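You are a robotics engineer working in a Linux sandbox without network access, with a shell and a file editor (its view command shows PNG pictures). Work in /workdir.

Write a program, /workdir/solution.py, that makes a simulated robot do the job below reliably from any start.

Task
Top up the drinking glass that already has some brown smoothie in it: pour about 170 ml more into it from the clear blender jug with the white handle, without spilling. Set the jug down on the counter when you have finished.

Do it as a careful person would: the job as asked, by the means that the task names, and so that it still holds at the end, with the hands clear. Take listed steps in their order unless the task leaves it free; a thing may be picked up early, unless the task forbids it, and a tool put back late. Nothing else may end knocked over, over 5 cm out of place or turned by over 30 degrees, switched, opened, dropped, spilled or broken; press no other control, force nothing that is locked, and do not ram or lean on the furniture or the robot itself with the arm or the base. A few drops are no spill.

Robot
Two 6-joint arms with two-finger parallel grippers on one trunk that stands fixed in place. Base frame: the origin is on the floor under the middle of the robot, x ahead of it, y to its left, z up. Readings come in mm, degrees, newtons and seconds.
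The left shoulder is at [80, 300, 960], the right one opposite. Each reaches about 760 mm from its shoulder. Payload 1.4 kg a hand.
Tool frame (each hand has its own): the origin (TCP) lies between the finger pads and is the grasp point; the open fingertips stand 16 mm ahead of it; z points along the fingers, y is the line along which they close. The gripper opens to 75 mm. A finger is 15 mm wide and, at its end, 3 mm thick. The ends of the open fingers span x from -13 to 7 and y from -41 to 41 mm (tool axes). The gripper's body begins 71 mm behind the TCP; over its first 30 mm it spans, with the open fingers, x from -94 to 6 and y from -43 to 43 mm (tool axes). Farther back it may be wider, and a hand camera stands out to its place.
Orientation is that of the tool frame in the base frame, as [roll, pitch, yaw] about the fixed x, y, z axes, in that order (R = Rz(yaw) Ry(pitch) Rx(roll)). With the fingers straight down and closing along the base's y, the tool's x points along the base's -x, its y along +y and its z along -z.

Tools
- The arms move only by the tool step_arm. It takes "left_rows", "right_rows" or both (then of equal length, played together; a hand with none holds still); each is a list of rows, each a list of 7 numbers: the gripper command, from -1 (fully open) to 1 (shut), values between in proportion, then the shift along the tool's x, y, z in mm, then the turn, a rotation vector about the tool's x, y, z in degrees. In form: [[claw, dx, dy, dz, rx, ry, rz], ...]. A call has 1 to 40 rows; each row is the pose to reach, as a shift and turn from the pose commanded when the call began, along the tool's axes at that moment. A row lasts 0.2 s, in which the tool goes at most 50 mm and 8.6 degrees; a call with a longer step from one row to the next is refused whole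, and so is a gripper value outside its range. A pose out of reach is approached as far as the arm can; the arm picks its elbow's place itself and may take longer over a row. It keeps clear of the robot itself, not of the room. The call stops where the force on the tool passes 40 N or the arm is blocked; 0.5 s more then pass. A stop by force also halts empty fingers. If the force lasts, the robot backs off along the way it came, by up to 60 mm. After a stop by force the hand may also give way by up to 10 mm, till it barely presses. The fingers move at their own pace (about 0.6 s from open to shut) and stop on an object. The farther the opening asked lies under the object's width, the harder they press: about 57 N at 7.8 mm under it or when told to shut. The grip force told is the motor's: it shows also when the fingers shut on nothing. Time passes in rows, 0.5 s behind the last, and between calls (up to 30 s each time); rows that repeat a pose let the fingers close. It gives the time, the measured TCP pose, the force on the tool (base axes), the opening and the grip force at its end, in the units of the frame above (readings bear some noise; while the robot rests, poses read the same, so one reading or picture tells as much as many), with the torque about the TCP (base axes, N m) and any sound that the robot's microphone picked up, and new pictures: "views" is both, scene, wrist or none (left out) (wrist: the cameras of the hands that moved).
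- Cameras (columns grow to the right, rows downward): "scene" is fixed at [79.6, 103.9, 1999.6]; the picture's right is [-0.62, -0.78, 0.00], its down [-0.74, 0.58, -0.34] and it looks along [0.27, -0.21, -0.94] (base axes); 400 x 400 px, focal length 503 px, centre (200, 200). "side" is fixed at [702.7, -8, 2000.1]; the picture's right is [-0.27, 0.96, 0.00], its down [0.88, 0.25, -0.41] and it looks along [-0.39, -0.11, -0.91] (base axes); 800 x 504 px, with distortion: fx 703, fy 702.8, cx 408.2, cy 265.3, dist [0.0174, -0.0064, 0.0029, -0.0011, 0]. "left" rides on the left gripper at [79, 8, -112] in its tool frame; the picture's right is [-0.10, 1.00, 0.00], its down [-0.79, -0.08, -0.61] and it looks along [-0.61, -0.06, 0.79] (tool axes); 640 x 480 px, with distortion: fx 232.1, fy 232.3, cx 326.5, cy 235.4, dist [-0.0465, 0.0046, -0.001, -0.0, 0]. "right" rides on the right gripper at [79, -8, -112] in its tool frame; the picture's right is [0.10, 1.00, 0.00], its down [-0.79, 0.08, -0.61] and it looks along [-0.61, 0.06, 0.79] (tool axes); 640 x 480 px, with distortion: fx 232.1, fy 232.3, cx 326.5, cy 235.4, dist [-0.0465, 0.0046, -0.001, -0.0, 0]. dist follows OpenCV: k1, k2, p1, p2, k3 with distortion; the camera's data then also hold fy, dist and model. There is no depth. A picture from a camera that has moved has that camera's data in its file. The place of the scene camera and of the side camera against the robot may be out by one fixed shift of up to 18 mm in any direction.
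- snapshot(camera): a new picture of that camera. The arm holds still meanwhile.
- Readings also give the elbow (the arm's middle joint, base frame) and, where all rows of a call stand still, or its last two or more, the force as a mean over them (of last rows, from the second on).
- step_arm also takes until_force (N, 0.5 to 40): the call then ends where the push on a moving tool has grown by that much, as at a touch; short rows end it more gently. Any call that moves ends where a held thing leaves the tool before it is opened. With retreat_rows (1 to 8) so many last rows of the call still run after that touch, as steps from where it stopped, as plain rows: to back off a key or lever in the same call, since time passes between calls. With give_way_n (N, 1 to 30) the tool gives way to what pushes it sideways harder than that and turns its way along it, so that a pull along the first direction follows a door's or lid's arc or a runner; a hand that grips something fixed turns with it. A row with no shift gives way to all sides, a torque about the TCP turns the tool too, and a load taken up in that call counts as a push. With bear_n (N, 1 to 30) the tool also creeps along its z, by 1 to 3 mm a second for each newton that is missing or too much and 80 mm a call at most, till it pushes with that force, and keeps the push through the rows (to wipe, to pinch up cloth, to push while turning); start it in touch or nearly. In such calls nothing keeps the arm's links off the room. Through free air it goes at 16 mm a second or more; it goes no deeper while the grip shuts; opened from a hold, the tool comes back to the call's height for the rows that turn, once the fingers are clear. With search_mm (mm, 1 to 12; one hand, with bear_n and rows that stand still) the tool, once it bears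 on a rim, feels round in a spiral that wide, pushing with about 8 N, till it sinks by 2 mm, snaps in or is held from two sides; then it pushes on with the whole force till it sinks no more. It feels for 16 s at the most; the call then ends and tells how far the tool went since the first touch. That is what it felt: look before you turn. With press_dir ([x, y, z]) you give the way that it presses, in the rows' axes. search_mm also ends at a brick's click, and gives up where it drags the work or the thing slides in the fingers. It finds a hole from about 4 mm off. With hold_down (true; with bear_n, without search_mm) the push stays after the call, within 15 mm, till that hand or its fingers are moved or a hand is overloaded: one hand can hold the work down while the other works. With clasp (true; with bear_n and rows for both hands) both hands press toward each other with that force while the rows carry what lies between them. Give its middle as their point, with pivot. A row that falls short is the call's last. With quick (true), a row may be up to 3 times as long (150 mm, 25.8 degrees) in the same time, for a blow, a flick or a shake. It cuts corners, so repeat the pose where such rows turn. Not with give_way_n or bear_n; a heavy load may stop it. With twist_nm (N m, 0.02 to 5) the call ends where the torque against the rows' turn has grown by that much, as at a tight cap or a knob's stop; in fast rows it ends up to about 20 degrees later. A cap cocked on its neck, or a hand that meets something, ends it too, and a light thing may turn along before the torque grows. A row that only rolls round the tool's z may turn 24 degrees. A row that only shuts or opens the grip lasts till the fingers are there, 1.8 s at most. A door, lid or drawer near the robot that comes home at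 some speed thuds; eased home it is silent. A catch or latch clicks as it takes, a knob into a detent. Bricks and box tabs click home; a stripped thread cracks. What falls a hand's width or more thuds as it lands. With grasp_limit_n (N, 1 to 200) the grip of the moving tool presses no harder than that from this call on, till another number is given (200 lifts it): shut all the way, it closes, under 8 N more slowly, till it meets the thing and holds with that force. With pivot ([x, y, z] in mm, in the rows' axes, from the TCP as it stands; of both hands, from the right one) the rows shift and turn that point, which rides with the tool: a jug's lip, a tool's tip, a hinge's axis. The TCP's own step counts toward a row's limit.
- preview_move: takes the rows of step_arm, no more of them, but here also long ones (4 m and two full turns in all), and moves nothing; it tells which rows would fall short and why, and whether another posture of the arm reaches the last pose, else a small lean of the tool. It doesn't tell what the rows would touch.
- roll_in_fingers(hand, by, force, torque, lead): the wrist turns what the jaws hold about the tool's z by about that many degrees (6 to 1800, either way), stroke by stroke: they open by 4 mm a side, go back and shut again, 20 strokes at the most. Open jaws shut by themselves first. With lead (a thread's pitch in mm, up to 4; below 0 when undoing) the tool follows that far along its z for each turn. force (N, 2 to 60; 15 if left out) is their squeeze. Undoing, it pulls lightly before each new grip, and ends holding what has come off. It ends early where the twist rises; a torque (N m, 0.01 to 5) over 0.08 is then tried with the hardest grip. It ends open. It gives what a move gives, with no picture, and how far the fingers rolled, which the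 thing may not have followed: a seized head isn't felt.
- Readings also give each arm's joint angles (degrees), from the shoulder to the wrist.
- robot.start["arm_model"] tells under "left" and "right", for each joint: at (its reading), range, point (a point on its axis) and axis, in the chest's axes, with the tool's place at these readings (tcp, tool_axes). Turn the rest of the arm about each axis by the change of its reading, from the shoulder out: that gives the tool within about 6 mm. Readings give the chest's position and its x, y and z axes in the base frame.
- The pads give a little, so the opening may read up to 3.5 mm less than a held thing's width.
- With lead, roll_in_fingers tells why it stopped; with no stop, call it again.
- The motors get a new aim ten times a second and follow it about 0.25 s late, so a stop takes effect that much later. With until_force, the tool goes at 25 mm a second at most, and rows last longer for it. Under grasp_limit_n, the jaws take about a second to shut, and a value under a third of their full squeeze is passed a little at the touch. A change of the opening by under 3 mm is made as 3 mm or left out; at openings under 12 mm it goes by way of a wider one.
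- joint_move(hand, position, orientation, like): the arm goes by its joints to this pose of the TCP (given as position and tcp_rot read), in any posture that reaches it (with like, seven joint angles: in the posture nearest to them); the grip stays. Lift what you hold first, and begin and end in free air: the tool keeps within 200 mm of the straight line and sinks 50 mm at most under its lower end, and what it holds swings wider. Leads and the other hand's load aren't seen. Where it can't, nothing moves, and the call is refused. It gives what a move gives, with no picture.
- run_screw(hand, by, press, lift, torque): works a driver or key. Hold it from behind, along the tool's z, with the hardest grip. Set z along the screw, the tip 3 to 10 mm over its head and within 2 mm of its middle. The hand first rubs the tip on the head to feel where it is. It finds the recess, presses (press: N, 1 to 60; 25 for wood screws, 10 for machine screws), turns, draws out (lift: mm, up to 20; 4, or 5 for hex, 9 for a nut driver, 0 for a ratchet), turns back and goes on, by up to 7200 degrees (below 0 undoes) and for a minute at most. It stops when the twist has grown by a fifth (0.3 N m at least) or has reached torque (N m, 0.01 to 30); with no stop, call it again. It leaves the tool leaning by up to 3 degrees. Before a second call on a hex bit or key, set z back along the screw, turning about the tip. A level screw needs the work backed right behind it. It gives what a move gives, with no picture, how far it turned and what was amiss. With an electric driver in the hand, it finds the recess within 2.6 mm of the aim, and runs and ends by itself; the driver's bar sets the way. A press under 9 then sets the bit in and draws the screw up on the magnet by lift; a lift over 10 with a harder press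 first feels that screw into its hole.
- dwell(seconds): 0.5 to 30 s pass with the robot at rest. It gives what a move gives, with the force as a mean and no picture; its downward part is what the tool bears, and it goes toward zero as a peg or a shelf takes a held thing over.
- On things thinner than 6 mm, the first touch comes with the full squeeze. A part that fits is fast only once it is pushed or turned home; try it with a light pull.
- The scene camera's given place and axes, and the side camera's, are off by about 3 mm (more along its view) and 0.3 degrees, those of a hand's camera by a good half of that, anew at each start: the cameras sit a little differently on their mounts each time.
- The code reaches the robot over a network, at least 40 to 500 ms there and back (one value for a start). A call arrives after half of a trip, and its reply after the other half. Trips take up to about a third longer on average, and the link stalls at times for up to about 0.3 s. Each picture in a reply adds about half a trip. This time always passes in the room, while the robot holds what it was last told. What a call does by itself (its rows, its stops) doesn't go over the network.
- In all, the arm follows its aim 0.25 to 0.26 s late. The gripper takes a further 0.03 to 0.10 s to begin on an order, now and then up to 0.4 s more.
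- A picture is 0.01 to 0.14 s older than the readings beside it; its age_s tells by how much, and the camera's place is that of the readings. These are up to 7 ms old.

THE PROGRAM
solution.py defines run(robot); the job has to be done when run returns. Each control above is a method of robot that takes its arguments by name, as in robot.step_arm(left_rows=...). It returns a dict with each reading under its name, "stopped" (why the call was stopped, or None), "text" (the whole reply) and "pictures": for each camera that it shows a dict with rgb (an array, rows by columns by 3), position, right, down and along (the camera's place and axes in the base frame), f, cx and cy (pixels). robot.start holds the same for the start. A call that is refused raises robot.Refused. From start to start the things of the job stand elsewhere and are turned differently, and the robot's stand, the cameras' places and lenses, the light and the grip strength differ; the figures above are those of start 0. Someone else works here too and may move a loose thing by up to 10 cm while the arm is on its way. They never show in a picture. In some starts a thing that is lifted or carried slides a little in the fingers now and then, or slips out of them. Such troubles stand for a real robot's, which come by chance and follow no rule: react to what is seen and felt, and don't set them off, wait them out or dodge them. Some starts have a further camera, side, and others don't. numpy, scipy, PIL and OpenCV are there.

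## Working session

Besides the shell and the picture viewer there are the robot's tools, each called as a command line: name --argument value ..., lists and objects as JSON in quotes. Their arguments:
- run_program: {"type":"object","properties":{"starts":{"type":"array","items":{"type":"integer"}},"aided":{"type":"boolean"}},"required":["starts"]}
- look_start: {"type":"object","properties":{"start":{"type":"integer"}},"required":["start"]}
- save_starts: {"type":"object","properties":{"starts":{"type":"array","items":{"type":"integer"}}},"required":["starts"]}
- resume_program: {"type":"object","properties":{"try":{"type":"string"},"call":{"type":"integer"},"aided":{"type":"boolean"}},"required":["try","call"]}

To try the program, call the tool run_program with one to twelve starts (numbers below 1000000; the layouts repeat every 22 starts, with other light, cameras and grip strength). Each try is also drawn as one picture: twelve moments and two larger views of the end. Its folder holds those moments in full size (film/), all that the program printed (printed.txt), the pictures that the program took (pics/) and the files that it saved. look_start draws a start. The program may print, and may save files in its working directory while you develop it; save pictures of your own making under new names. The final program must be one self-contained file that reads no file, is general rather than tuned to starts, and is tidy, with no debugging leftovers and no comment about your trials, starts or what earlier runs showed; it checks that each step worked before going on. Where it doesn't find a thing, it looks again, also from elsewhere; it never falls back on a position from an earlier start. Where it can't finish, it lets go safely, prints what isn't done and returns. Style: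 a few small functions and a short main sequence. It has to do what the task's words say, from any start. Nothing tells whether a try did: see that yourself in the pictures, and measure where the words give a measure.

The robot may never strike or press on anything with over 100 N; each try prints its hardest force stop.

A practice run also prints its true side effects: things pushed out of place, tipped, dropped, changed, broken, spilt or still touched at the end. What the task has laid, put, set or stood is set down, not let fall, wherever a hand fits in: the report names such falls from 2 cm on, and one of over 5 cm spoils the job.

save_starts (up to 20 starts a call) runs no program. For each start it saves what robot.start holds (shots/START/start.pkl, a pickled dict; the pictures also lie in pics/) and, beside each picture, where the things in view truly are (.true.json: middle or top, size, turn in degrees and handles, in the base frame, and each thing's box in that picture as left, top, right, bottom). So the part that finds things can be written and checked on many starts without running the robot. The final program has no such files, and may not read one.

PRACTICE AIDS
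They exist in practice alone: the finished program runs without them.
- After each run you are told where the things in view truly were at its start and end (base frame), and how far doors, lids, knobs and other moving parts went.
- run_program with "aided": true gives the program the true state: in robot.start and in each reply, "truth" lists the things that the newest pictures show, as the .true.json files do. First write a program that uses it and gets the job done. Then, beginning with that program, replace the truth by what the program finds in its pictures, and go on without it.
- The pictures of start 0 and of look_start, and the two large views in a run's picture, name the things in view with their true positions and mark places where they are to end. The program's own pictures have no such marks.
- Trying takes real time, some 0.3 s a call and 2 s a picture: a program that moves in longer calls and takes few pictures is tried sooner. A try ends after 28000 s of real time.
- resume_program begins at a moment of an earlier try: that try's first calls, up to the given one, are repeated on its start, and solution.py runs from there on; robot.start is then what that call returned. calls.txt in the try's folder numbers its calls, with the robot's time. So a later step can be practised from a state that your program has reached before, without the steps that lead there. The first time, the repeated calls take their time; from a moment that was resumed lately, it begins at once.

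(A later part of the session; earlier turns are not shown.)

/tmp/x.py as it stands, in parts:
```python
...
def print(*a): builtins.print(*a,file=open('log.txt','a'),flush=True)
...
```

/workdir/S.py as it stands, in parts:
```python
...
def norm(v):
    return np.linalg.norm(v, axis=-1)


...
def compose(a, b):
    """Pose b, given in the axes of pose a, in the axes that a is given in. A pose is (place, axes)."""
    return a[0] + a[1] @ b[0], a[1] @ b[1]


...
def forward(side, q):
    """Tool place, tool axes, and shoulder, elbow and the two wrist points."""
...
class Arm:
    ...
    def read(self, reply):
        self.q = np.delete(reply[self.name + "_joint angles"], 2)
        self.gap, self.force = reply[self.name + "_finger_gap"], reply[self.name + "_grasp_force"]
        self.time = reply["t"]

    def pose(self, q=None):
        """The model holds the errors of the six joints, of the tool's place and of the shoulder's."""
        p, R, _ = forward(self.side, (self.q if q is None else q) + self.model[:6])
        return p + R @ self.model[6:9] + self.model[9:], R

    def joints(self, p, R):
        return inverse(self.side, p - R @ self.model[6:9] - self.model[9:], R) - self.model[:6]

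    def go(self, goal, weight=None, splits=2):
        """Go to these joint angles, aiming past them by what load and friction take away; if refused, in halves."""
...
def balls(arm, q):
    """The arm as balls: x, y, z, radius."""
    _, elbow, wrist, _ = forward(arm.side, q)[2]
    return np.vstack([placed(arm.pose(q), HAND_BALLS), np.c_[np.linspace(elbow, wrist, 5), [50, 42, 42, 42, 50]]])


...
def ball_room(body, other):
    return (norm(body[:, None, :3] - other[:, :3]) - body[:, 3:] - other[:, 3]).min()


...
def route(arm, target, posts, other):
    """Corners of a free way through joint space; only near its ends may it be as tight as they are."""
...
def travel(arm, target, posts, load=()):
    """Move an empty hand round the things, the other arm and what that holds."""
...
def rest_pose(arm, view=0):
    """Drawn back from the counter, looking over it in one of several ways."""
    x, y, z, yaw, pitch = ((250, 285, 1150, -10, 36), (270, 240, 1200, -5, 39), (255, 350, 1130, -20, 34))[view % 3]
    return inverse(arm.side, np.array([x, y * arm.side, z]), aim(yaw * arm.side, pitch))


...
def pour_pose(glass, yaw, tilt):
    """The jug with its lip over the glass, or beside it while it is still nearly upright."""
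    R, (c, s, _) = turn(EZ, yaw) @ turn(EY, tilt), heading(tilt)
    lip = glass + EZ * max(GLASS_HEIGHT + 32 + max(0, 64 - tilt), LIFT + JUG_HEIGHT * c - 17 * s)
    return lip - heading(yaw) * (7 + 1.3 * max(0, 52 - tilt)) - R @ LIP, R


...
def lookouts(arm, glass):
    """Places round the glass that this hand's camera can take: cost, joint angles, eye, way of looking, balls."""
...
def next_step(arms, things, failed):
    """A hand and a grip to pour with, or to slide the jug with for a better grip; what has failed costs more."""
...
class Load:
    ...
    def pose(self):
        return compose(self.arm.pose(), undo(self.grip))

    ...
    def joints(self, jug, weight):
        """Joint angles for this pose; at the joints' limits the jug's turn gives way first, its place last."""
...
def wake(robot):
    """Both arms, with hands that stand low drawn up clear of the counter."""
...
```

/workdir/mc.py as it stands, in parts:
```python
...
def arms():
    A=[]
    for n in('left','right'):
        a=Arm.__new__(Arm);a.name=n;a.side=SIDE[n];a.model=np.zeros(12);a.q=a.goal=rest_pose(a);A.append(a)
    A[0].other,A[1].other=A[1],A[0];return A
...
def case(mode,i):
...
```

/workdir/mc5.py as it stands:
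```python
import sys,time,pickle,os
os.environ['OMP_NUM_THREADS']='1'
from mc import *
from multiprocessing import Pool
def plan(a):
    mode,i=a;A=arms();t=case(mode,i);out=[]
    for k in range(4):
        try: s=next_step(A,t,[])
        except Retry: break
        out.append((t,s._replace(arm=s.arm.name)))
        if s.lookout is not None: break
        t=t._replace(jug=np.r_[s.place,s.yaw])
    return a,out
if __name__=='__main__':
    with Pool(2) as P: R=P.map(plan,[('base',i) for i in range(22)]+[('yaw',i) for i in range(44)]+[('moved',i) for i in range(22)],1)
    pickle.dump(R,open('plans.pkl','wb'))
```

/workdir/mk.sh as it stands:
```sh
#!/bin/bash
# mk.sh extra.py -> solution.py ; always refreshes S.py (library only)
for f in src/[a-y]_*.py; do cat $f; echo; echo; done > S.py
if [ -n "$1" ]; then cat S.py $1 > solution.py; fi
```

View /workdir/runs/065_start146834/film.png

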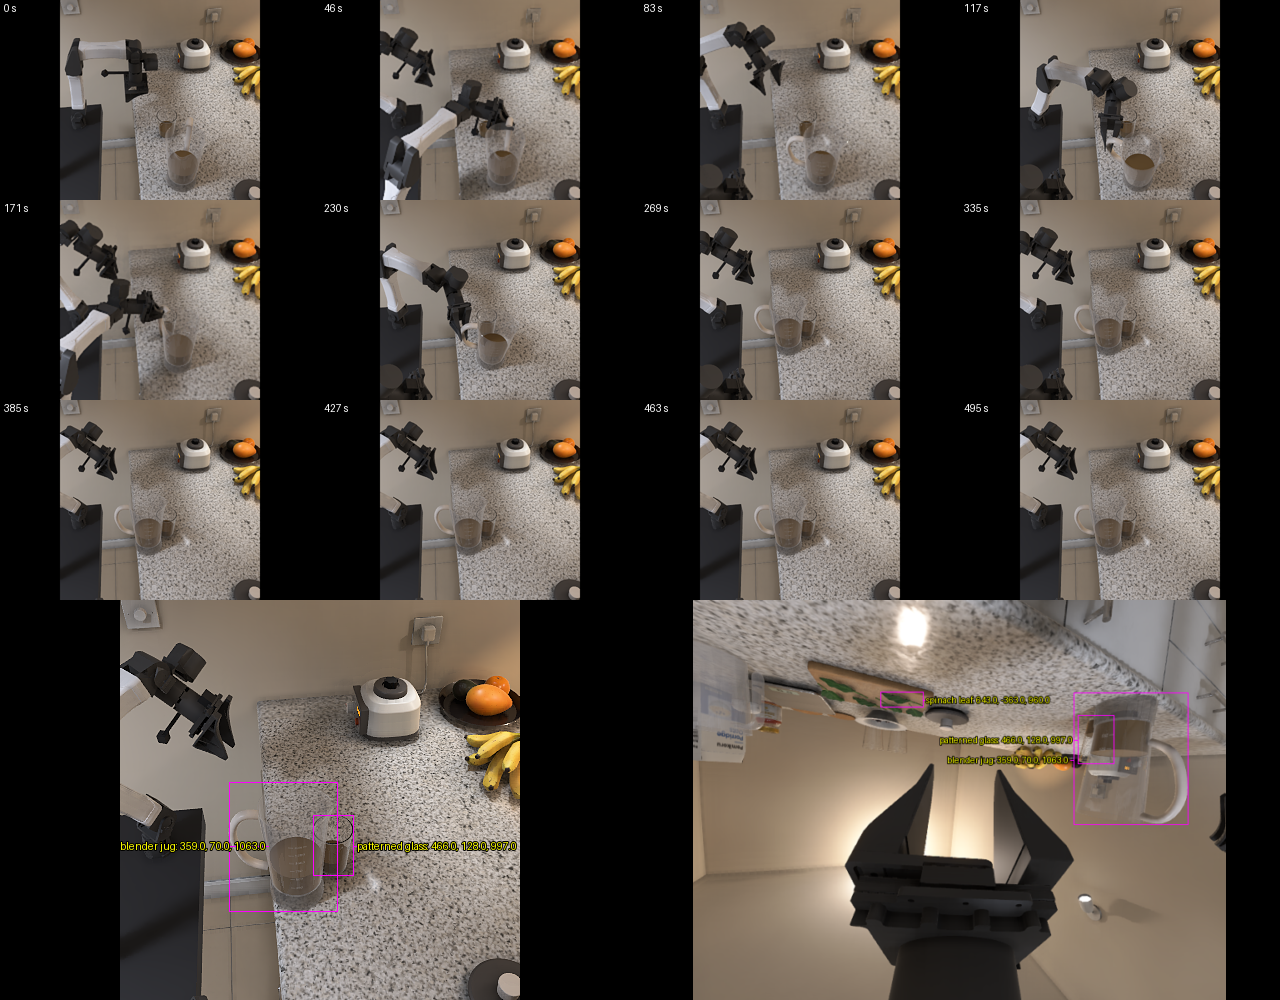

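```bash
cd /workdir && awk '$1>88 && $1<136' runs/065_start146834/moves.txt | sed 's/  */ /g' | cut -c1-230; ls runs/065_start146834/pics | wc -l
```

```text
90.2 l goal [ 26 30 45 76 20 -59] q-goal [-0. -0.1 1. -1.2 0.4 0.2] err [ 2.5 -0.4 -3.6] w 0.0 gap 47.1 0.0 
91.2 l goal [ 26 30 45 76 20 -59] q-goal [-0. -0.1 -0.5 0.3 0.3 -0.3] err [-0.2 0.8 2.3] w 0.0 gap 47.1 0.0 
92.3 l goal [ 26 30 45 76 20 -59] q-goal [-0.1 0.2 0.7 -0.7 0. 0.4] err [ 2. -0.1 -3.9] w 0.0 gap 47.1 0.1 
94.0 l goal [ 31 26 52 62 25 -44] q-goal [ 0.1 0.6 -0.2 0.7 -0.2 -0.5] err [-0.5 -0.8 -3.8] w 0.0 gap 47.1 0.0 
95.0 l goal [ 31 26 52 62 25 -44] q-goal [-0.1 0.2 0.3 -0.3 -0.1 0.1] err [ 1.4 -0. -2.3] w 0.0 gap 47.1 0.2 
96.7 l goal [ 32 24 58 54 26 -40] q-goal [-0. 0.3 -0.1 0.2 -0.1 -0.2] err [ 0.4 -0.1 -1.6] w 0.0 gap 47.1 0.0 
97.8 l goal [ 34 23 62 47 27 -37] q-goal [-0. -0.3 1.1 -1.2 0. 0.8] err [ 0.4 -0.4 -2.4] w 0.0 gap 47.1 0.0 
98.9 l goal [ 36 22 66 40 28 -34] q-goal [-0.3 0.1 -0.1 0.4 -0.2 -0.1] err [ 1. 1.7 -1. ] w 0.0 gap 47.1 0.0 
99.9 l goal [ 36 22 66 40 28 -34] q-goal [-0.3 0.1 -0.1 0.4 -0.2 0. ] err [ 0.9 1.8 -1. ] w 0.0 gap 46.9 0.1 
103.0 l goal [ 36 22 67 40 28 -32] q-goal [-0.1 0. -0. -0.3 0. 0.1] err [1.2 0.1 0.6] w 3.0 gap 18.5 50.5 inhand [-3.3 6.1 4.6] [ 3. -3.7 -6.4] foot -0 tilt 3
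104.0 l goal [ 36 22 66 41 28 -32] q-goal [-0.1 -0.2 0.6 -1.1 0.1 0.6] err [ 1.5 -0.2 0.4] w 6.0 gap 18.5 50.2 inhand [-3.4 6.2 5.7] [ 3.3 -3.2 -6.7] foot -0 tilt 3
105.1 l goal [ 36 22 66 41 28 -32] q-goal [ 0. 0. -0.5 -2.5 0.1 -1.9] err [ 7.2 -4.3 7.2] w 8.8 gap 16.6 50.3 inhand [-2.2 3.2 5.7] [ 12.3 1.5 -19.8] foot 1 tilt 11
106.2 l goal [ 36 24 60 46 28 -32] q-goal [-0.1 0.1 0.2 -1.4 0.1 -1. ] err [ 4.6 -1.7 0.5] w 10.0 gap 16.0 50.2 inhand [-1.5 3.5 5.8] [ 12.7 2.1 -21.5] foot 3 tilt 12
118.8 l goal [ 34 21 64 45 26 -36] q-goal [ 0.4 0.5 -0. -0.8 -0.9 0. ] err [-1.8 -4.7 -0.9] w 1.5 gap 16.0 50.2 inhand [-2.1 5.8 3.5] [ 12.7 1.6 -21.9] foot 1 tilt 11
119.9 l goal [ 31 22 58 54 25 -40] q-goal [ 0.3 1.1 1.2 0.5 -0.3 0.4] err [ -1.5 -2.2 -14.8] w 1.5 gap 16.0 50.3 inhand [-2.4 5.7 2.8] [ 12.1 1.5 -21.6] foot 1 tilt 12
124.0 l goal [ 30 20 65 53 23 -42] q-goal [ 0.1 -0.1 0.5 -2.6 -1.2 -0. ] err [ 1.5 -4.5 3.7] w 1.5 gap 16.0 49.9 inhand [-3.2 5.8 1.7] [ 12.6 1.7 -22. ] foot 0 tilt 11
125.0 l goal [ 29 19 61 60 23 -44] q-goal [ 0.1 0.3 1.6 -1. -0.3 0.1] err [ 0.4 -1.7 -8.5] w 1.5 gap 16.0 50.4 inhand [-2.4 6.1 1. ] [ 12.6 1.5 -21.9] foot 1 tilt 13
129.1 l goal [ 28 16 69 58 22 -46] q-goal [ 0.3 -0. -0. -1.9 -0.9 -0.6] err [ 1.7 -4.5 4.1] w 1.5 gap 16.0 49.6 inhand [-2.6 5.9 1.9] [ 12.4 1.2 -21.6] foot 1 tilt 11
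130.2 l goal [ 27 16 64 65 21 -49] q-goal [ 0.1 0.4 0.8 0.5 0.1 -0.6] err [-0.7 -0.2 -7.6] w 1.5 gap 16.0 50.3 inhand [-2.3 3.9 1.4] [ 12.2 1.5 -22. ] foot 0 tilt 13
133.4 l goal [ 21 22 52 85 19 -63] q-goal [ 0.4 -0.8 1.1 -0.1 -0.1 1.1] err [-6.1 -0.9 0.7] w 0.0 gap 47.1 0.5 
134.7 l goal [ 15 33 28 113 17 -80] q-goal [ -0.3 -0.1 -1.2 -30.3 -0.2 -0.1] err [ 83. -21.2 30.5] w 0.0 gap 47.1 0.0 
135.9 l goal [ 18 13 46 101 47 -49] q-goal [ -0.1 -0.1 -0.9 -14.4 -0.1 0.1] err [ 49.9 -17. 20.8] w 0.0 gap 47.1 0.1 
264
```

```bash
cd /workdir && python - <<'E'
import glob,re,collections,numpy as np
st=collections.defaultdict(list)
for f in sorted(glob.glob('runs/0[3-6]*/log.txt')):
    L=open(f).read().splitlines()
    for i,l in enumerate(L):
        m=re.match(r'PLAN (\S+) p(-?\d+) s(-?\d+) POUR (-?\d+)',l)
        if m:
            for k in L[i+1:i+6]:
                if k.startswith('PLAN'): break
                if ' check ' in k:
                    v=re.findall(r'\[([^\]]*)\]',k)
                    try:
                        rot=np.array(v[2].split(),float);pos=np.array(v[1].split(),float)
                    except Exception as e: break
                    st[(m[1],m[2])].append((f[5:-8],rot,pos,m[4]));break
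for k,v in sorted(st.items()):
    r=np.array([x[1] for x in v]);n=np.linalg.norm(r,axis=1)
    print(k,len(v),'median',np.median(r,0).round(1),'big',[(x[0],x[1].round().tolist(),x[2].round().tolist()) for x,a in zip(v,n) if a>13])
E
```

```text
('L+', '-12') 9 median [ 3.   1.5 -1.9] big []
('L+', '10') 64 median [ 1.3  0.8 -0.8] big [('036_start12', [8.0, -3.0, -16.0], [4.0, -0.0, 11.0]), ('036_start12', [6.0, -2.0, -12.0], [-0.0, 3.0, 6.0]), ('038_start12', [10.0, -2.0, -10.0], [3.0, -3.0, 12.0]), ('038_start12', [10.0, 1.0, -10.0], [6.0, -0.0, 9.0]), ('038_start12', [10.0, 2.0, -9.0], [4.0, -1.0, 7.0]), ('038_start12', [13.0, 3.0, -9.0], [3.0, 2.0, 7.0]), ('038_start12', [11.0, 3.0, -10.0], [2.0, 0.0, 6.0]), ('038_start12', [11.0, -0.0, -9.0], [1.0, -1.0, 7.0]), ('043_start12116', [6.0, 18.0, 0.0], [-3.0, 15.0, 16.0]), ('043_start8819', [18.0, 8.0, -25.0], [-1.0, -4.0, 5.0]), ('045_start12', [12.0, 4.0, -17.0], [2.0, -3.0, 9.0]), ('047_start16203', [10.0, 1.0, -17.0], [1.0, 2.0, 6.0]), ('047_start16203', [-23.0, 2.0, 22.0], [3.0, 15.0, 10.0]), ('047_start17304', [9.0, 1.0, -13.0], [1.0, 3.0, 9.0]), ('063_start87374', [5.0, -0.0, -12.0], [8.0, -4.0, 10.0])]
('L+', '20') 2 median [ 11.8   3.8 -21.2] big [('065_start146834', [12.0, 4.0, -22.0], [2.0, -0.0, 8.0]), ('065_start146834', [12.0, 4.0, -21.0], [4.0, -3.0, 6.0])]
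('L+', '3') 18 median [1.8 1.2 0.6] big [('036_start8', [9.0, 15.0, -3.0], [5.0, 12.0, 16.0])]
('L-', '-12') 4 median [-1.8  1.4 -2.5] big []
('L-', '10') 8 median [-2.5  1.4  0.7] big []
('L-', '3') 5 median [-1.4  1.  -0.1] big []
('R+', '-12') 1 median [ 0.4 -2.2  0.3] big []
('R+', '10') 29 median [ 2.  -0.3 -1.2] big [('058_start826379', [15.0, 4.0, -11.0], [1.0, 1.0, -1.0])]
('R+', '3') 6 median [2.1 0.7 0.2] big []
('R-', '-12') 5 median [-1.7 -0.2  0.1] big []
('R-', '10') 14 median [-1.5  0.1  0.8] big []
('R-', '3') 2 median [-1.5 -0.8  0.9] big []
```

```bash
cd /workdir && cat mc8.py; ls runs/065_start146834/pics | sed -n 60,110p | tr '\n' ' '; sed -n 125,160p runs/065_start146834/calls.txt | tr '\n' '|'
```

```text
import sys,time,pickle,os
os.environ['OMP_NUM_THREADS']='1'
from mc5 import *
def timed(a):
    c=time.process_time();r=plan(a);return r,time.process_time()-c
if __name__=='__main__':
    with Pool(2) as P: R=P.map(timed,[(sys.argv[1],i) for i in eval(sys.argv[2])],1)
    for (key,steps),c in R:
        if not steps: print(key,'FAIL');continue
        t,s=steps[-1]
        way=[upright(*t.jug)]+way_round(t.glass,upright(*t.jug,LIFT),pour_pose(t.glass,s.yaw,0),8)
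        print(key[1],f'{c:.0f}s',*[f"{s.arm[0]}{'P' if s.lookout is not None else 't'}{(s.yaw+180)%360-180:.0f}({s.cost:.1f})"+('' if s.place is None else str(s.place-t.jug[:2])) for t,s in steps],np.array([(p-60*Q[:,0])[0]-t.edge for p,Q in way])[::2])
103_right.png 104_scene.json 104_scene.png 105_left.json 105_left.png 109_right.json 109_right.png 110_scene.json 110_scene.png 111_left.json 111_left.png 122_left.json 122_left.png 123_right.json 123_right.png 124_scene.json 124_scene.png 128_right.json 128_right.png 129_left.json 129_left.png 130_scene.json 130_scene.png 136_right.json 136_right.png 140_right.json 140_right.png 164_left.json 164_left.png 165_right.json 165_right.png 167_scene.json 167_scene.png 172_left.json 172_left.png 173_right.json 173_right.png 174_scene.json 174_scene.png 180_left.json 180_left.png 183_left.json 183_left.png 195_right.json 195_right.png 196_scene.json 196_scene.png 197_left.json 197_left.png 199_right.json 199_right.png 125 167.2 s joint_move|126 168.2 s joint_move|127 170.2 s step_arm|128 171.2 s joint_move|129 172.4 s joint_move|130 173.6 s joint_move|131 174.7 s joint_move|132 175.8 s joint_move|133 176.9 s joint_move|134 178.1 s joint_move|135 179.2 s joint_move|136 180.3 s joint_move|137 181.3 s joint_move|138 183.4 s step_arm|139 184.4 s joint_move|140 185.6 s joint_move|141 186.7 s joint_move|142 187.9 s joint_move|143 189.1 s joint_move|144 189.4 s snapshot|145 190.3 s snapshot|146 191.1 s snapshot|147 199.5 s joint_move|148 200.8 s joint_move|149 202.0 s joint_move|150 202.3 s snapshot|151 203.0 s snapshot|152 203.7 s snapshot|153 206.3 s step_arm|154 207.5 s joint_move|155 208.6 s joint_move|156 209.6 s joint_move|157 210.7 s joint_move|158 211.0 s snapshot|159 212.3 s joint_move|160 213.4 s joint_move|
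```

```bash
cd /workdir && python - <<'E'
import glob,re,collections,numpy as np
st=collections.defaultdict(list)
for f in sorted(glob.glob('runs/0[3-6]*/log.txt')):
    if int(f[5:8])<40: continue
    L=open(f).read().splitlines()
    for i,l in enumerate(L):
        m=re.match(r'PLAN (\S+) p(-?\d+) s(-?\d+) POUR (-?\d+)',l)
        if m:
            rots=[]
            for k in L[i+1:]:
                if k.startswith('PLAN') or 'POUR brim' in k: break
                if ' check ' in k or ' lip ' in k:
                    v=re.findall(r'\[([^\]]*)\]',k)
                    try: rots.append(np.array(v[2 if ' check ' in k else -1].split(),float))
                    except Exception as e: pass
            if rots:
                s=1 if '+' in m[1] else -1
                a=[r@[0.5*s,0,-0.86*s] for r in rots]
                st[(int(m[2]),m[1])].append(f"{int(f[14:-8])%22}:{a[0]:.0f}/{max(a,key=abs):.0f}")
for k,v in sorted(st.items()): print(k,*v)
E
grep -l "slid\|firmly" runs/0[456]*/printed.txt | while read f; do echo $f $(( $(echo $f | sed 's/.*start\([0-9]*\).*/\1/') % 22 )) $(grep -c "slid\|firmly" $f); done
```

```text
(-12, 'L+') 4:3/34 4:2/3 7:1/6 4:3/5 7:-2/8 7:1/4 11:5/5 4:7/21 4:3/4
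(-12, 'L-') 9:-0/-2 9:1/3 9:-3/-4 9:-1/2
(-12, 'R+') 0:-0/3
(-12, 'R-') 5:1/3 14:1/5 14:0/3 14:1/6 14:1/20
(3, 'L+') 4:0/-3 7:2/3 18:1/3 11:3/5 18:-0/4 4:-2/-4 12:-1/-2 4:-0/1 0:1/8
(3, 'L-') 14:-1/-3 14:1/7 14:4/4 5:-0/8 6:1/-4
(3, 'R+') 2:1/3 2:-1/-3 3:2/2 2:1/3 15:-1/12
(3, 'R-') 10:-0/8
(10, 'L+') 16:-3/-5 19:0/2 20:-2/-5 10:-2/12 11:-2/6 21:2/4 10:-2/-4 21:-1/6 11:-1/-6 16:3/6 16:-3/-4 8:0/5 12:4/6 19:30/30 19:8/11 20:-0/4 12:21/58 20:-2/-2 20:2/22 8:-2/-5 10:-2/-6 11:20/20 11:-30/-31 12:16/16 16:1/3 19:2/3 20:-0/-6 5:10/12 10:-1/10 19:8/8 11:1/-4 12:3/5 11:-1/6 16:-2/5 12:2/7 10:-3/43 10:-2/17 10:-7/-7 19:1/25 12:13/60
(10, 'L-') 5:1/-4 5:1/-3 9:5/5 9:2/3
(10, 'R+') 0:1/10 15:-0/2 3:1/3 13:1/2 13:0/3 17:0/5 0:9/38 17:3/-24 3:2/-11 15:0/-1 17:0/-21 3:1/2 13:2/5 15:2/2 17:-1/5 0:2/2 2:1/4 15:17/17 3:2/8 0:5/44 17:8/11
(10, 'R-') 6:3/4 1:1/9 6:0/12 6:0/25 6:1/11 6:0/15 1:-1/26 1:1/5 1:1/5 1:2/3 6:4/4 6:5/5
(20, 'L+') 6:24/24 6:24/25
runs/048_start365865/printed.txt 5 1
runs/048_start615931/printed.txt 19 1
runs/048_start846598/printed.txt 16 1
runs/052_start271062/printed.txt 0 1
runs/052_start318240/printed.txt 10 2
runs/052_start986825/printed.txt 15 1
runs/055_start712893/printed.txt 5 1
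runs/055_start896057/printed.txt 19 2
runs/060_start191114/printed.txt 0 1
runs/060_start298370/printed.txt 6 1
runs/060_start699150/printed.txt 12 1
runs/064_start886253/printed.txt 5 1
```

```bash
cd /workdir && python - <<'E'
L=[l.split() for l in open('runs/064_start146834/calls.txt')]
p=0;o=''
for l in L[:520]:
    t=float(l[1]);d=t-p;p=t
    c={'joint_move':'m','snapshot':'s','dwell':'d','step_arm':'G'}[l[3]]
    if c=='m' and d<0.75: c='X'
    if d>5: o+=f'\n{l[0]}@{t:.0f} '
    o+=c
print(o);print(set(' '.join(l[4:]) for l in L))
E
```

```text
mmmmsss
8@16 mmsssGmmmmmmsmmsmmmmGmmmmmmmmmmmmmmGmmmmsss
51@76 mmmsssGmmmsmmsmmmmGmmmmdsssmdsssmmdsssmdsssmdsssmdsssmdsssmdsssmdsssmdsss
124@146 mmdsssmmmdsssmdsssmdsssmdsssmdsssmdsssmdsssmdsssmdsssmmmmmmdsssGmmmmmmsss
197@230 mmmsssGmmmsmmsmmmmGmmmmdsssmdsssmmdsssmdsssmdsssmdsssmdsssmdsssmdsssmmdsssmmmdsssmdsssmdsssmdsssmdsssmdsssmdsssmdsssmmmmmmdsssGmmmmmmmsss
334@378 mmmsssGmmmsmmsmmmmGmmmmdsss
361@410 mdsssmmdsssmdsssmdsssmdsssmdsssmdsssmdsssmmmdsssmmmdsssmdsssmdsssmdsssmdsssmdsssmdsssmdsssmmmmmmdsssGmmmmmmsss
471@529 mmsssGmmmmsmmsmmmmGmmmmmmmmmmmmmGmmmmsss
511@583 mmsssGmmmm
{''}
```

```bash
cd /workdir && cat mc5.py; cat mc6.py | head -60
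```

```text
import sys,time,pickle,os
os.environ['OMP_NUM_THREADS']='1'
from mc import *
from multiprocessing import Pool
def plan(a):
    mode,i=a;A=arms();t=case(mode,i);out=[]
    for k in range(4):
        try: s=next_step(A,t,[])
        except Retry: break
        out.append((t,s._replace(arm=s.arm.name)))
        if s.lookout is not None: break
        t=t._replace(jug=np.r_[s.place,s.yaw])
    return a,out
if __name__=='__main__':
    with Pool(2) as P: R=P.map(plan,[('base',i) for i in range(22)]+[('yaw',i) for i in range(44)]+[('moved',i) for i in range(22)],1)
    pickle.dump(R,open('plans.pkl','wb'))
import sys,time,pickle,os
os.environ['OMP_NUM_THREADS']='1'
from mc import *
R=pickle.load(open('plans.pkl','rb'))
stat={}
def go(tag,key,arm,q,posts,load=()):
    if abs(q-arm.goal).max()>0.1:
        c=time.process_time()
        try: n=len(route(arm,q,posts,np.vstack([balls(arm.other,arm.other.q),*load])))
        except Retry: n=0
        c=time.process_time()-c
        stat.setdefault(tag,[]).append(n)
        if n==0 or c>3: print(key,tag,n,round(c,1),clearance(balls(arm,arm.goal),posts,np.vstack([balls(arm.other,arm.other.q),*load])),clearance(balls(arm,q),posts,np.vstack([balls(arm.other,arm.other.q),*load])))
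    arm.q=arm.goal=q
idle=[]
for key,steps in R:
  for view in (0,1,2):
    if view and key[0]!='base': continue
    for t,s in steps:
        A=arms()
        for a in A: a.q=a.goal=rest_pose(a,view)
        arm=A[s.arm=='right'];s=s._replace(arm=arm);o=arm.other;P=all_posts(t)
        q=idle_pose(s,t)
        if abs(q-o.goal).max()>0.1: idle.append((key,view,s.lookout is None))
        go('idle',key,o,q,P)
        go('inspect',key,arm,inspect_pose(s,t),P)
        go('approach',key,arm,arm.joints(*drawn_back(compose(upright(*t.jug),s.grip),APPROACH)),P)
        if s.lookout is not None:
            j=pour_pose(t.glass,s.yaw,0);arm.q=arm.goal=arm.joints(*compose(j,s.grip))
            go('lookout',key,o,s.lookout,glass_post(t.glass),[placed(j,JUG_BALLS)])
            go('back',key,o,q,glass_post(t.glass),[placed(j,JUG_BALLS)])
        else: t=t._replace(jug=np.r_[s.place,s.yaw])
        arm.q=arm.goal=arm.joints(*drawn_back(compose(upright(*t.jug),s.grip),APPROACH))
        for a in A: go('rest',key,a,rest_pose(a,view),all_posts(t))
for k,v in stat.items(): print(k,np.bincount(v))
print(idle)
```

```bash
cd /workdir && ls runs/064_start146834/pics | grep png | awk -F_ '$1>115 && $1<140' | tr '\n' ' '; ls runs/064_start146834/film
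```

```text
116_right.png 117_scene.png 118_left.png 121_right.png 122_scene.png 123_left.png 126_right.png 127_scene.png 128_left.png 131_right.png 132_scene.png 133_left.png 136_right.png 137_scene.png 138_left.png 00_0s.png
01_260s.png
02_418s.png
03_479s.png
04_621s.png
05_656s.png
06_674s.png
07_690s.png
08_724s.png
09_741s.png
10_759s.png
11_781s.png
```

```bash
cd /workdir && cat mc.py; cat > y1.py <<'E'
from mc import *
np.set_printoptions(precision=1,suppress=True,linewidth=200)
A=arms();t=case('base',6);print(t)
t=t._replace(jug=np.r_[483.5,-104.8,-13.],glass=np.r_[469.3,125.3,940])
s=next_step(A,t,[]);print(s.arm.name,s.yaw,s.cost,s.lookout)
o=s.arm.other;j=pour_pose(t.glass,s.yaw,0);q=s.arm.joints(*compose(j,s.grip));print('pour q',q)
print(forward(s.arm.side,q)[2],s.arm.pose(q)[0]);print(forward(o.side,s.lookout)[2],o.pose(s.lookout)[0],o.pose(s.lookout)[1][:,2]);print(balls(o,s.lookout));print(ball_room(balls(o,s.lookout),balls(s.arm,q)))
print(rest_pose(o))
E
python y1.py
```

```text
import sys,time,json,glob,pickle
from S import *
import S
if len(sys.argv)>4: exec(open(sys.argv[4]).read(),S.__dict__)
np.set_printoptions(precision=0,suppress=True,linewidth=200)
def arms():
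    A=[]
    for n in('left','right'):
        a=Arm.__new__(Arm);a.name=n;a.side=SIDE[n];a.model=np.zeros(12);a.q=a.goal=rest_pose(a);A.append(a)
    A[0].other,A[1].other=A[1],A[0];return A
L=[]
for n in range(22):
    T={}
    for f in glob.glob(f'shots/{n}/**/*.true.json',recursive=True):
        j=json.load(open(f));j=j['things'] if isinstance(j,dict) and 'things' in j else j
        for t in j: T[t['name']]=t
    j=T['blender jug'];L.append((np.r_[j['centre'][:2]+27*heading(j['yaw'])[:2],j['yaw']],np.r_[T['patterned glass']['centre'][:2],940.],T.get('top left drawer',{}).get('centre',[724])[0]-244))
def case(mode,i):
    r=np.random.default_rng(i);j,g,e=L[i%22];j=j.copy();g=g.copy()
    while mode!='base':
        J,G=j.copy(),g.copy()
        if mode=='yaw': J[2]=r.uniform(-180,180);J[:2]+=r.uniform(-30,30,2);G[:2]+=r.uniform(-30,30,2)
        if mode=='noise': d=r.normal(0,6,2);J[:2]+=d+r.normal(0,3,2);G[:2]+=d+r.normal(0,2,2);J[2]+=r.normal(0,2)
        if mode=='moved': (J if r.random()<.5 else G)[:2]+=r.uniform(40,100)*heading(r.uniform(0,360))[:2]
        if J[0]>e+60 and G[0]>e+50 and post_room(placed(upright(*J),JUG_BALLS),glass_post(G))>20: j,g=J,G;break
    return Things(j,95,g,41,e)
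if __name__=='__main__':
  A=arms();mode=sys.argv[1]
  for i in eval(sys.argv[2]):
    t=t0=case(mode,i);out=[];c=time.process_time()
    for k in range(6):
        try: s=S.next_step(A,t,[])
        except Retry: out.append('FAIL');break
        out.append(f"{s.arm.name[0]}{'P' if s.lookout is not None else 't'}{(s.yaw+180)%360-180:.0f}({s.cost:.1f})"+('' if s.place is None else str(s.place-t.jug[:2])))
        if s.lookout is not None: break
        t=t._replace(jug=np.r_[s.place,s.yaw]+(mode=='noise')*np.random.default_rng(i*7+k).normal(0,[10,10,5]))
    else: out.append('LOOP')
    print(i,t0.jug,t0.glass[:2],t0.edge,*out,f'{(time.process_time()-c)/len(out):.0f}s',flush=True,file=open(sys.argv[3],'a'))
Things(jug=array([ 488.9, -110. , -112. ]), level=95, glass=array([467., 123., 940.]), depth=41, edge=330.0)
left 80 3.16563538171596 [ 85.2 -28.3 121.9  23.4 142.   21.9]
pour q [ 60.4  33.2  50.1  35.6 135.1  25.6]
[[  69.9  282.6  960. ]
 [ 141.3  156.8 1180.8]
 [ 258.1  -48.6 1269.1]
 [ 290.1 -104.9 1233.3]] [ 428.  -136.2 1135.3]
[[  61.7 -280.1  960. ]
 [  51.2 -404.8 1192.4]
 [  72.  -157.4 1236.9]
 [  77.5  -91.7 1203.3]] [ 205.2  -18.  1114.6] [ 0.8  0.5 -0.3]
[[ 193.2   12.1 1116.3   14. ]
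 [ 225.2  -43.3 1116.3   14. ]
 [ 169.9   -6.  1144.6   28. ]
 [ 197.9  -54.5 1144.6   28. ]
 [ 127.8  -37.2 1155.6   32. ]
 [ 149.8  -75.3 1155.6   32. ]
 [ 140.4  -30.  1205.5   32. ]
 [ 162.4  -68.1 1205.5   32. ]
 [ 111.8  -71.8 1191.7   42. ]
 [  74.4  -93.4 1204.3   58. ]
 [  86.5  -86.5 1065.9   22. ]
 [  97.4  -80.2 1109.1   14. ]
 [  51.2 -404.8 1192.4   50. ]
 [  56.4 -342.9 1203.6   42. ]
 [  61.6 -281.1 1214.7   42. ]
 [  66.8 -219.2 1225.8   42. ]
 [  72.  -157.4 1236.9   50. ]]
29.055324004445467
[ -2.7 -42.8 103.   66.4  79.8  -7.5]
```

View /workdir/runs/064_start146834/pics/122_scene.png

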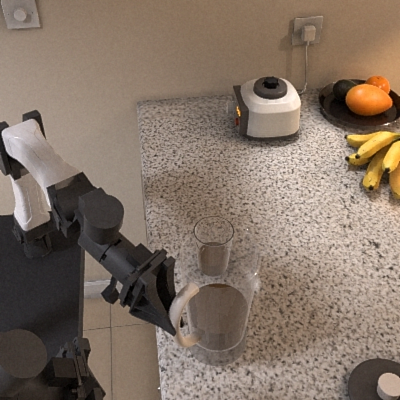

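```bash
cd /workdir && cat > y2.py <<'E'
np.set_printoptions(precision=0,suppress=True,linewidth=200)
def run(robot):
    arms=wake(robot);f=open('log.txt','w')
    for a in arms: travel(a,rest_pose(a),[])
    r=np.random.default_rng(1)
    for a in arms[::-1]:
        c=[]
        for g in ([469,125,940.],[440,60,940.],[520,90,940.],[560,170,940.]):
            for cost,q,eye,h,b in lookouts(a,np.array(g)):
                d=(np.hypot(b[:,0],b[:,1])-b[:,3]).min()
                if d<130 and ball_room(b,balls(a.other,a.other.q))>40 and b[:,0].max()<330: c.append((d,q,b))
        c=[c[i] for i in r.permutation(len(c))[:25]]
        if a.side<0: q=np.array([85.2,-28.3,121.9,23.4,142.,21.9]);b=balls(a,q);c.append(((np.hypot(b[:,0],b[:,1])-b[:,3]).min(),q,b))
        for d,q,b in sorted(c,key=lambda x:x[0]):
            res='ok'
            try:
                for k in np.linspace(a.goal,q,4)[1:]: a.go(k)
            except Retry as e: res=str(e)[-40:]
            bb=balls(a,a.q)
            print(a.name,f'{d:.0f}',q,b[np.argmin(np.hypot(b[:,0],b[:,1])-b[:,3])],res,'at',a.q,f'{(np.hypot(bb[:,0],bb[:,1])-bb[:,3]).min():.0f}',file=f,flush=True)
            for k in np.linspace(a.goal,rest_pose(a),3)[1:]:
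                with suppress(Retry): a.go(k)
E
./mk.sh y2.py
```

```text
(no output)
```

run_program --starts '[146834]' --aided true

```text
start 146834: the program ran to its end; ended at 368 s after 271 calls; force stops 0; side effects: none; picture: runs/066_start146834/film.png
truly, at the start (base frame, mm): blender jug middle [499.0, -85.0, 1063.0], turned -112.0 degrees; patterned glass middle [467.0, 123.0, 997.0], turned -110.0 degrees; top left drawer middle [574.0, 495.0, 813.0], slid to 0.0 (shut 0.0, open 475.0); pulse button middle [603.0, 590.0, 986.0], slid to -0.0 (shut 0.0, open 4.0); spinach leaf middle [643.0, -363.0, 960.0], turned -101.0 degrees; spinach leaf middle [656.0, -486.0, 958.0], turned -124.0 degrees; dish cloth middle [465.0, -828.0, 941.0], its own corners [[350.0, -784.0, 941.0], [351.0, -785.0, 943.0], [569.0, -769.0, 943.0], [569.0, -767.0, 941.0]], 52% lying open
truly, at the end (base frame, mm): blender jug middle [499.0, -85.0, 1063.0], turned -112.0 degrees; patterned glass middle [467.0, 123.0, 997.0], turned -110.0 degrees
truly, parts that move: top left drawer slides from 0 (shut) to 475 (open) mm: 0 at the start, 0 to 0 on the way, 0 at the end; pulse button slides from 0 (shut) to 4 (open) mm: -0 at the start, -0 to -0 on the way, -0 at the end
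```

```bash
cd /workdir && sed 's/  */ /g' runs/066*/log.txt
```

```text
right -29 [101. 13. 79. 54. 161. 55.] [ -3. 21. 1269. 50.] re: it found no way there; nothing moved at [ 93. 9. 80. 55. 154. 51.] -4
right -17 [ 96. 4. 93. 27. 150. 32.] [ 31. -11. 1250. 50.] re: it found no way there; nothing moved at [ 88. 1. 94. 31. 144. 29.] 24
right -11 [ 94. -9. 103. 42. 161. 46.] [ 42. -22. 1204. 58.] ok at [ 94. -8. 104. 42. 160. 47.] -11
right 15 [ 88. -5. 100. 37. 152. 40.] [ 73. 1. 1206. 58.] ok at [ 88. -4. 100. 37. 152. 40.] 14
right 16 [ 88. -7. 104. 26. 142. 29.] [ 74. -0. 1206. 58.] ok at [ 88. -6. 104. 27. 142. 29.] 16
right 44 [ 84. 9. 87. 33. 149. 35.] [ 93. 10. 1254. 50.] ok at [ 84. 9. 87. 33. 148. 35.] 43
right 47 [ 84. 13. 80. 50. 158. 52.] [ 93. 24. 1267. 50.] ok at [ 84. 13. 80. 51. 158. 52.] 47
right 50 [ 84. -20. 115. 26. 141. 26.] [ 89. -62. 1206. 58.] ok at [ 84. -20. 115. 26. 140. 26.] 50
right 51 [ 83. -19. 114. 27. 152. 30.] [ 93. -57. 1204. 58.] ok at [ 83. -19. 115. 27. 152. 30.] 51
right 53 [ 82. -6. 97. 76. 164. 78.] [ 100. -48. 1205. 58.] ok at [ 82. -6. 96. 76. 164. 78.] 52
right 58 [ 80. -4. 102. 28. 148. 32.] [ 116. 5. 1205. 58.] ok at [ 80. -4. 101. 29. 148. 32.] 58
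right 60 [ 80. -6. 105. 20. 137. 23.] [ 118. 3. 1206. 58.] ok at [ 80. -6. 105. 20. 137. 23.] 59
right 61 [ 80. -6. 106. 16. 126. 16.] [ 119. 2. 1206. 58.] ok at [ 80. -6. 106. 17. 126. 16.] 62
right 66 [ 85. -28. 122. 23. 142. 22.] [ 81. -94. 1201. 58.] ok at [ 85. -28. 122. 24. 142. 22.] 65
right 78 [ 78. 13. 80. 46. 149. 46.] [ 126. 21. 1264. 50.] ok at [ 78. 13. 79. 47. 149. 46.] 77
right 81 [ 76. -1. 99. 25. 130. 23.] [ 124. -43. 1249. 50.] ok at [ 76. -1. 99. 25. 130. 23.] 80
right 84 [ 95. -44. 128. 30. 132. 17.] [ 102. -47. 1141. 28.] ok at [ 95. -45. 128. 30. 132. 17.] 85
right 87 [ 75. 2. 96. 23. 141. 27.] [ 134. -28. 1247. 50.] ok at [ 75. 2. 96. 24. 141. 26.] 86
right 92 [ 75. 9. 83. 56. 159. 58.] [ 142. -1. 1271. 50.] ok at [ 75. 9. 83. 56. 158. 58.] 92
right 97 [ 74. 14. 82. 26. 129. 22.] [ 134. -38. 1240. 42.] ok at [ 74. 14. 82. 26. 129. 22.] 96
right 103 [ 71. -9. 103. 41. 147. 41.] [ 157. -35. 1206. 58.] ok at [ 70. -8. 103. 41. 146. 41.] 103
right 103 [ 74. 22. 66. 64. 155. 61.] [ 127. -69. 1239. 42.] ok at [ 74. 22. 66. 64. 154. 60.] 102
right 110 [ 70. 3. 96. 19. 117. 14.] [ 157. -29. 1243. 50.] ok at [ 70. 4. 96. 20. 117. 14.] 109
right 114 [ 69. -8. 104. 31. 148. 34.] [ 170. -27. 1206. 58.] ok at [ 69. -8. 105. 31. 147. 34.] 114
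right 115 [ 68. -13. 112. 17. 140. 21.] [ 167. -43. 1205. 58.] ok at [ 68. -13. 112. 17. 140. 21.] 114
right 126 [ 68. 6. 91. 28. 121. 21.] [ 175. -23. 1250. 50.] ok at [ 68. 7. 91. 29. 121. 21.] 126
left -4 [ 98. -7. 99. 69. 159. 72.] [ 27. 47. 1205. 58.] ok at [ 98. -7. 98. 71. 158. 72.] -3
left 2 [107. -9. 101. 65. 158. 68.] [ -8. 59. 1205. 58.] re: it found no way there; nothing moved at [ 98. -12. 101. 66. 151. 62.] 10
left 18 [ 88. -1. 95. 48. 151. 52.] [ 76. -8. 1206. 58.] ok at [ 88. -1. 95. 48. 151. 52.] 18
left 20 [ 87. 1. 91. 71. 160. 74.] [ 77. 8. 1205. 58.] ok at [ 88. 1. 91. 73. 160. 75.] 20
left 31 [ 89. -18. 111. 37. 145. 38.] [ 69. 56. 1206. 58.] ok at [ 89. -17. 111. 38. 145. 38.] 31
left 49 [ 89. -12. 102. 83. 161. 85.] [ 69. 82. 1204. 58.] ok at [ 89. -12. 102. 84. 161. 86.] 49
left 81 [ 75. 0. 92. 65. 159. 68.] [ 138. 12. 1205. 58.] ok at [ 75. 0. 92. 66. 159. 69.] 81
left 83 [ 87. -34. 122. 32. 136. 26.] [ 74. 120. 1206. 58.] ok at [ 87. -33. 122. 33. 136. 26.] 83
left 89 [ 73. -11. 104. 52. 149. 53.] [ 137. 52. 1206. 58.] ok at [ 74. -11. 104. 52. 149. 54.] 89
left 90 [ 73. -14. 109. 37. 140. 37.] [ 138. 52. 1206. 58.] ok at [ 74. -14. 109. 38. 140. 37.] 89
left 93 [ 80. -25. 112. 65. 156. 62.] [ 96. 117. 1205. 58.] ok at [ 80. -25. 112. 66. 155. 63.] 93
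left 94 [ 75. 11. 82. 51. 146. 51.] [ 144. -8. 1266. 50.] ok at [ 75. 11. 82. 51. 145. 51.] 94
left 97 [ 72. -0. 93. 64. 156. 67.] [ 154. 17. 1205. 58.] ok at [ 72. 0. 92. 65. 156. 68.] 98
left 98 [ 72. -6. 101. 40. 149. 44.] [ 155. 20. 1206. 58.] ok at [ 72. -6. 101. 41. 149. 44.] 98
left 99 [ 72. -9. 106. 27. 139. 30.] [ 156. 22. 1206. 58.] ok at [ 72. -8. 106. 28. 139. 30.] 99
left 103 [ 73. 14. 78. 55. 156. 58.] [ 138. 44. 1255. 42.] ok at [ 73. 14. 78. 56. 156. 58.] 103
left 110 [ 69. -20. 113. 40. 149. 41.] [ 147. 82. 1205. 58.] ok at [ 69. -20. 113. 40. 149. 41.] 110
left 113 [ 68. -14. 105. 62. 155. 63.] [ 151. 80. 1206. 58.] ok at [ 68. -14. 105. 63. 154. 64.] 114
left 117 [ 69. -26. 117. 37. 139. 33.] [ 141. 105. 1206. 58.] ok at [ 69. -26. 117. 38. 138. 34.] 117
left 118 [ 68. -27. 119. 30. 129. 23.] [ 141. 105. 1206. 58.] ok at [ 69. -27. 119. 30. 128. 23.] 117
left 118 [ 69. -28. 120. 25. 118. 16.] [ 142. 104. 1206. 58.] ok at [ 68. -27. 120. 26. 118. 16.] 118
left 119 [ 86. -39. 121. 56. 156. 48.] [ 74. 160. 1204. 58.] ok at [ 86. -38. 121. 57. 156. 49.] 118
left 124 [ 66. -18. 107. 69. 150. 68.] [ 149. 105. 1206. 58.] ok at [ 66. -17. 107. 70. 150. 68.] 124
left 126 [ 65. -11. 103. 55. 150. 56.] [ 172. 65. 1206. 58.] ok at [ 65. -10. 102. 56. 149. 57.] 126
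left 127 [ 65. -16. 111. 30. 132. 28.] [ 174. 65. 1206. 58.] ok at [ 65. -15. 111. 30. 132. 28.] 127
```

```bash
cd /workdir && cat > y3.py <<'E'
import pickle
np.set_printoptions(precision=0,suppress=True,linewidth=200)
def run(robot):
    arms=L,R=wake(robot);f=open('log.txt','w');rec=[]
    for a in arms: travel(a,rest_pose(a),[])
    r=np.random.default_rng(1)
    posts=[(621,-78,130,1190),(547,169,50,1060)]
    def near(a,q):
        A,B=balls(a,q),balls(a.other,a.other.q);D=norm(A[:,None,:3]-B[:,:3])-A[:,3:]-B[:,3];return f'{D.min():.0f} {np.array(np.unravel_index(D.argmin(),D.shape))}'
    look=np.array([85.2,-28.3,121.9,23.4,142.,21.9])
    for ql in ([60.4,33.2,50.1,35.6,135.1,25.6],):
        travel(L,np.array(ql),[])
        for trial in range(22):
            tgt=look+(r.normal(0,[6,8,8,10,8,10]) if trial else 0)
            try: corners=route(R,tgt,posts,balls(L,L.q)) if trial%2==0 else [tgt]
            except Retry: print('noroute',near(R,tgt),file=f);continue
            path=[R.goal];res='ok'
            try:
                for c in corners:
                    for k in np.linspace(R.goal,c,int(abs(c-R.goal).max()/20)+2)[1:]:
                        for s in range(1):
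                            q0=R.q.copy();R.go(k,splits=3);path.append(k)
            except Retry as e: res='REFUSED'
            print(trial,len(corners),res,tgt,near(R,tgt),'at',R.q,near(R,R.q),'least',min(int(near(R,q).split()[0]) for a,b in zip(path,path[1:]+[R.q]) for q in np.linspace(a,b,6)),file=f,flush=True)
            rec.append((res,L.q.copy(),R.q.copy(),k))
            for k in path[::-1]:
                with suppress(Retry): R.go(k)
    pickle.dump(rec,open('rec.pkl','wb'))
E
./mk.sh y3.py
```

```text
(no output)
```

run_program --starts '[12]' --aided true

```text
start 12: the program ran to its end; ended at 215 s after 283 calls; force stops 0; side effects: none; picture: runs/067_start12/film.png
truly, at the start (base frame, mm): blender jug middle [615.0, -85.0, 1063.0], turned 15.0 degrees; patterned glass middle [547.0, 169.0, 997.0], turned 123.0 degrees; top left drawer middle [624.0, 445.0, 813.0], slid to 0.0 (shut 0.0, open 475.0); pulse button middle [653.0, 540.0, 986.0], slid to -0.0 (shut 0.0, open 4.0)
truly, at the end (base frame, mm): blender jug middle [615.0, -85.0, 1063.0], turned 15.0 degrees; patterned glass middle [547.0, 169.0, 997.0], turned 123.0 degrees; blender lid middle [780.0, -270.0, 964.0], turned -90.0 degrees; spinach leaf middle [693.0, -413.0, 960.0], turned -101.0 degrees
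truly, parts that move: top left drawer slides from 0 (shut) to 475 (open) mm: 0 at the start, 0 to 0 on the way, 0 at the end; pulse button slides from 0 (shut) to 4 (open) mm: -0 at the start, -0 to -0 on the way, -0 at the end
```

```bash
cd /workdir && sed 's/  */ /g' runs/067*/log.txt
```

```text
0 2 REFUSED [ 85. -28. 122. 23. 142. 22.] 27 [ 6 15] at [ 48. -33. 132. 80. 103. 12.] 58 [16 9] least 49
1 1 REFUSED [ 87. -22. 125. 10. 149. 26.] 12 [ 6 14] at [ 26. -35. 110. 48. 103. 3.] -8 [6 9] least -8
2 2 REFUSED [ 82. -24. 125. 26. 142. 27.] 29 [ 6 14] at [ 52. -30. 132. 78. 108. 0.] 49 [16 9] least 46
3 1 REFUSED [ 81. -30. 118. 29. 142. 19.] 13 [ 6 15] at [ 31. -38. 109. 52. 106. 3.] -6 [6 9] least -7
4 2 ok [ 81. -30. 122. 21. 152. 32.] 8 [3 9] at [ 80. -30. 122. 21. 152. 32.] 9 [7 9] least 8
5 1 REFUSED [ 69. -43. 121. 19. 144. 24.] -37 [0 9] at [ 42. -43. 114. 38. 120. 12.] -23 [2 9] least -23
6 2 ok [ 98. -37. 119. 44. 147. 29.] 59 [3 9] at [ 98. -37. 119. 44. 147. 28.] 60 [3 9] least 40
7 1 REFUSED [ 82. -41. 123. 24. 132. 15.] 14 [3 9] at [ 50. -42. 116. 41. 114. 7.] -13 [2 9] least -17
8 2 ok [ 85. -36. 121. 24. 142. 17.] 13 [3 9] at [ 85. -36. 121. 24. 142. 17.] 12 [3 9] least 11
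9 1 REFUSED [ 89. -21. 124. 15. 148. 17.] 24 [ 6 14] at [ 24. -36. 110. 51. 100. -0.] -2 [6 9] least -2
10 2 ok [ 90. -37. 129. 23. 132. 19.] 61 [ 7 15] at [ 90. -36. 129. 24. 132. 19.] 61 [ 7 15] least 36
11 1 REFUSED [ 86. -26. 114. 12. 144. 17.] -30 [ 0 14] at [ 26. -37. 107. 50. 102. 0.] 2 [6 9] least 2
12 2 REFUSED [ 87. -22. 109. 26. 152. 19.] -18 [ 2 14] at [ 76. -29. 105. 50. 132. 22.] -8 [3 9] least -8
13 1 REFUSED [ 80. -22. 124. 32. 139. 7.] 33 [ 1 10] at [ 39. -32. 113. 50. 109. -0.] -33 [6 9] least -33
14 2 ok [ 85. -32. 128. 25. 129. 10.] 46 [ 7 15] at [ 84. -31. 128. 26. 129. 10.] 46 [ 7 15] least 36
15 1 REFUSED [ 91. -23. 117. 23. 146. 27.] 17 [ 2 14] at [ 27. -35. 108. 53. 101. 4.] -7 [6 9] least -7
16 2 ok [ 90. -26. 121. 21. 150. -1.] 31 [ 3 15] at [ 90. -26. 121. 21. 150. -0.] 31 [ 7 15] least 29
17 1 REFUSED [ 84. -28. 110. 27. 137. 31.] -15 [ 0 14] at [ 28. -37. 106. 53. 100. 6.] -0 [2 9] least 0
18 2 ok [ 84. -23. 132. 27. 135. 7.] 64 [ 3 10] at [ 84. -22. 132. 28. 135. 7.] 64 [ 3 10] least 39
19 1 REFUSED [ 96. -29. 116. 25. 140. 30.] 30 [ 0 13] at [ 30. -38. 107. 54. 100. 5.] -5 [6 9] least -5
20 2 ok [ 85. -28. 116. 28. 134. 29.] 14 [ 2 14] at [ 85. -28. 116. 28. 134. 29.] 16 [ 2 14] least 11
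21 1 REFUSED [ 94. -40. 102. 30. 162. 12.] 13 [1 9] at [ 54. -41. 102. 46. 129. 4.] -26 [0 9] least -26
```

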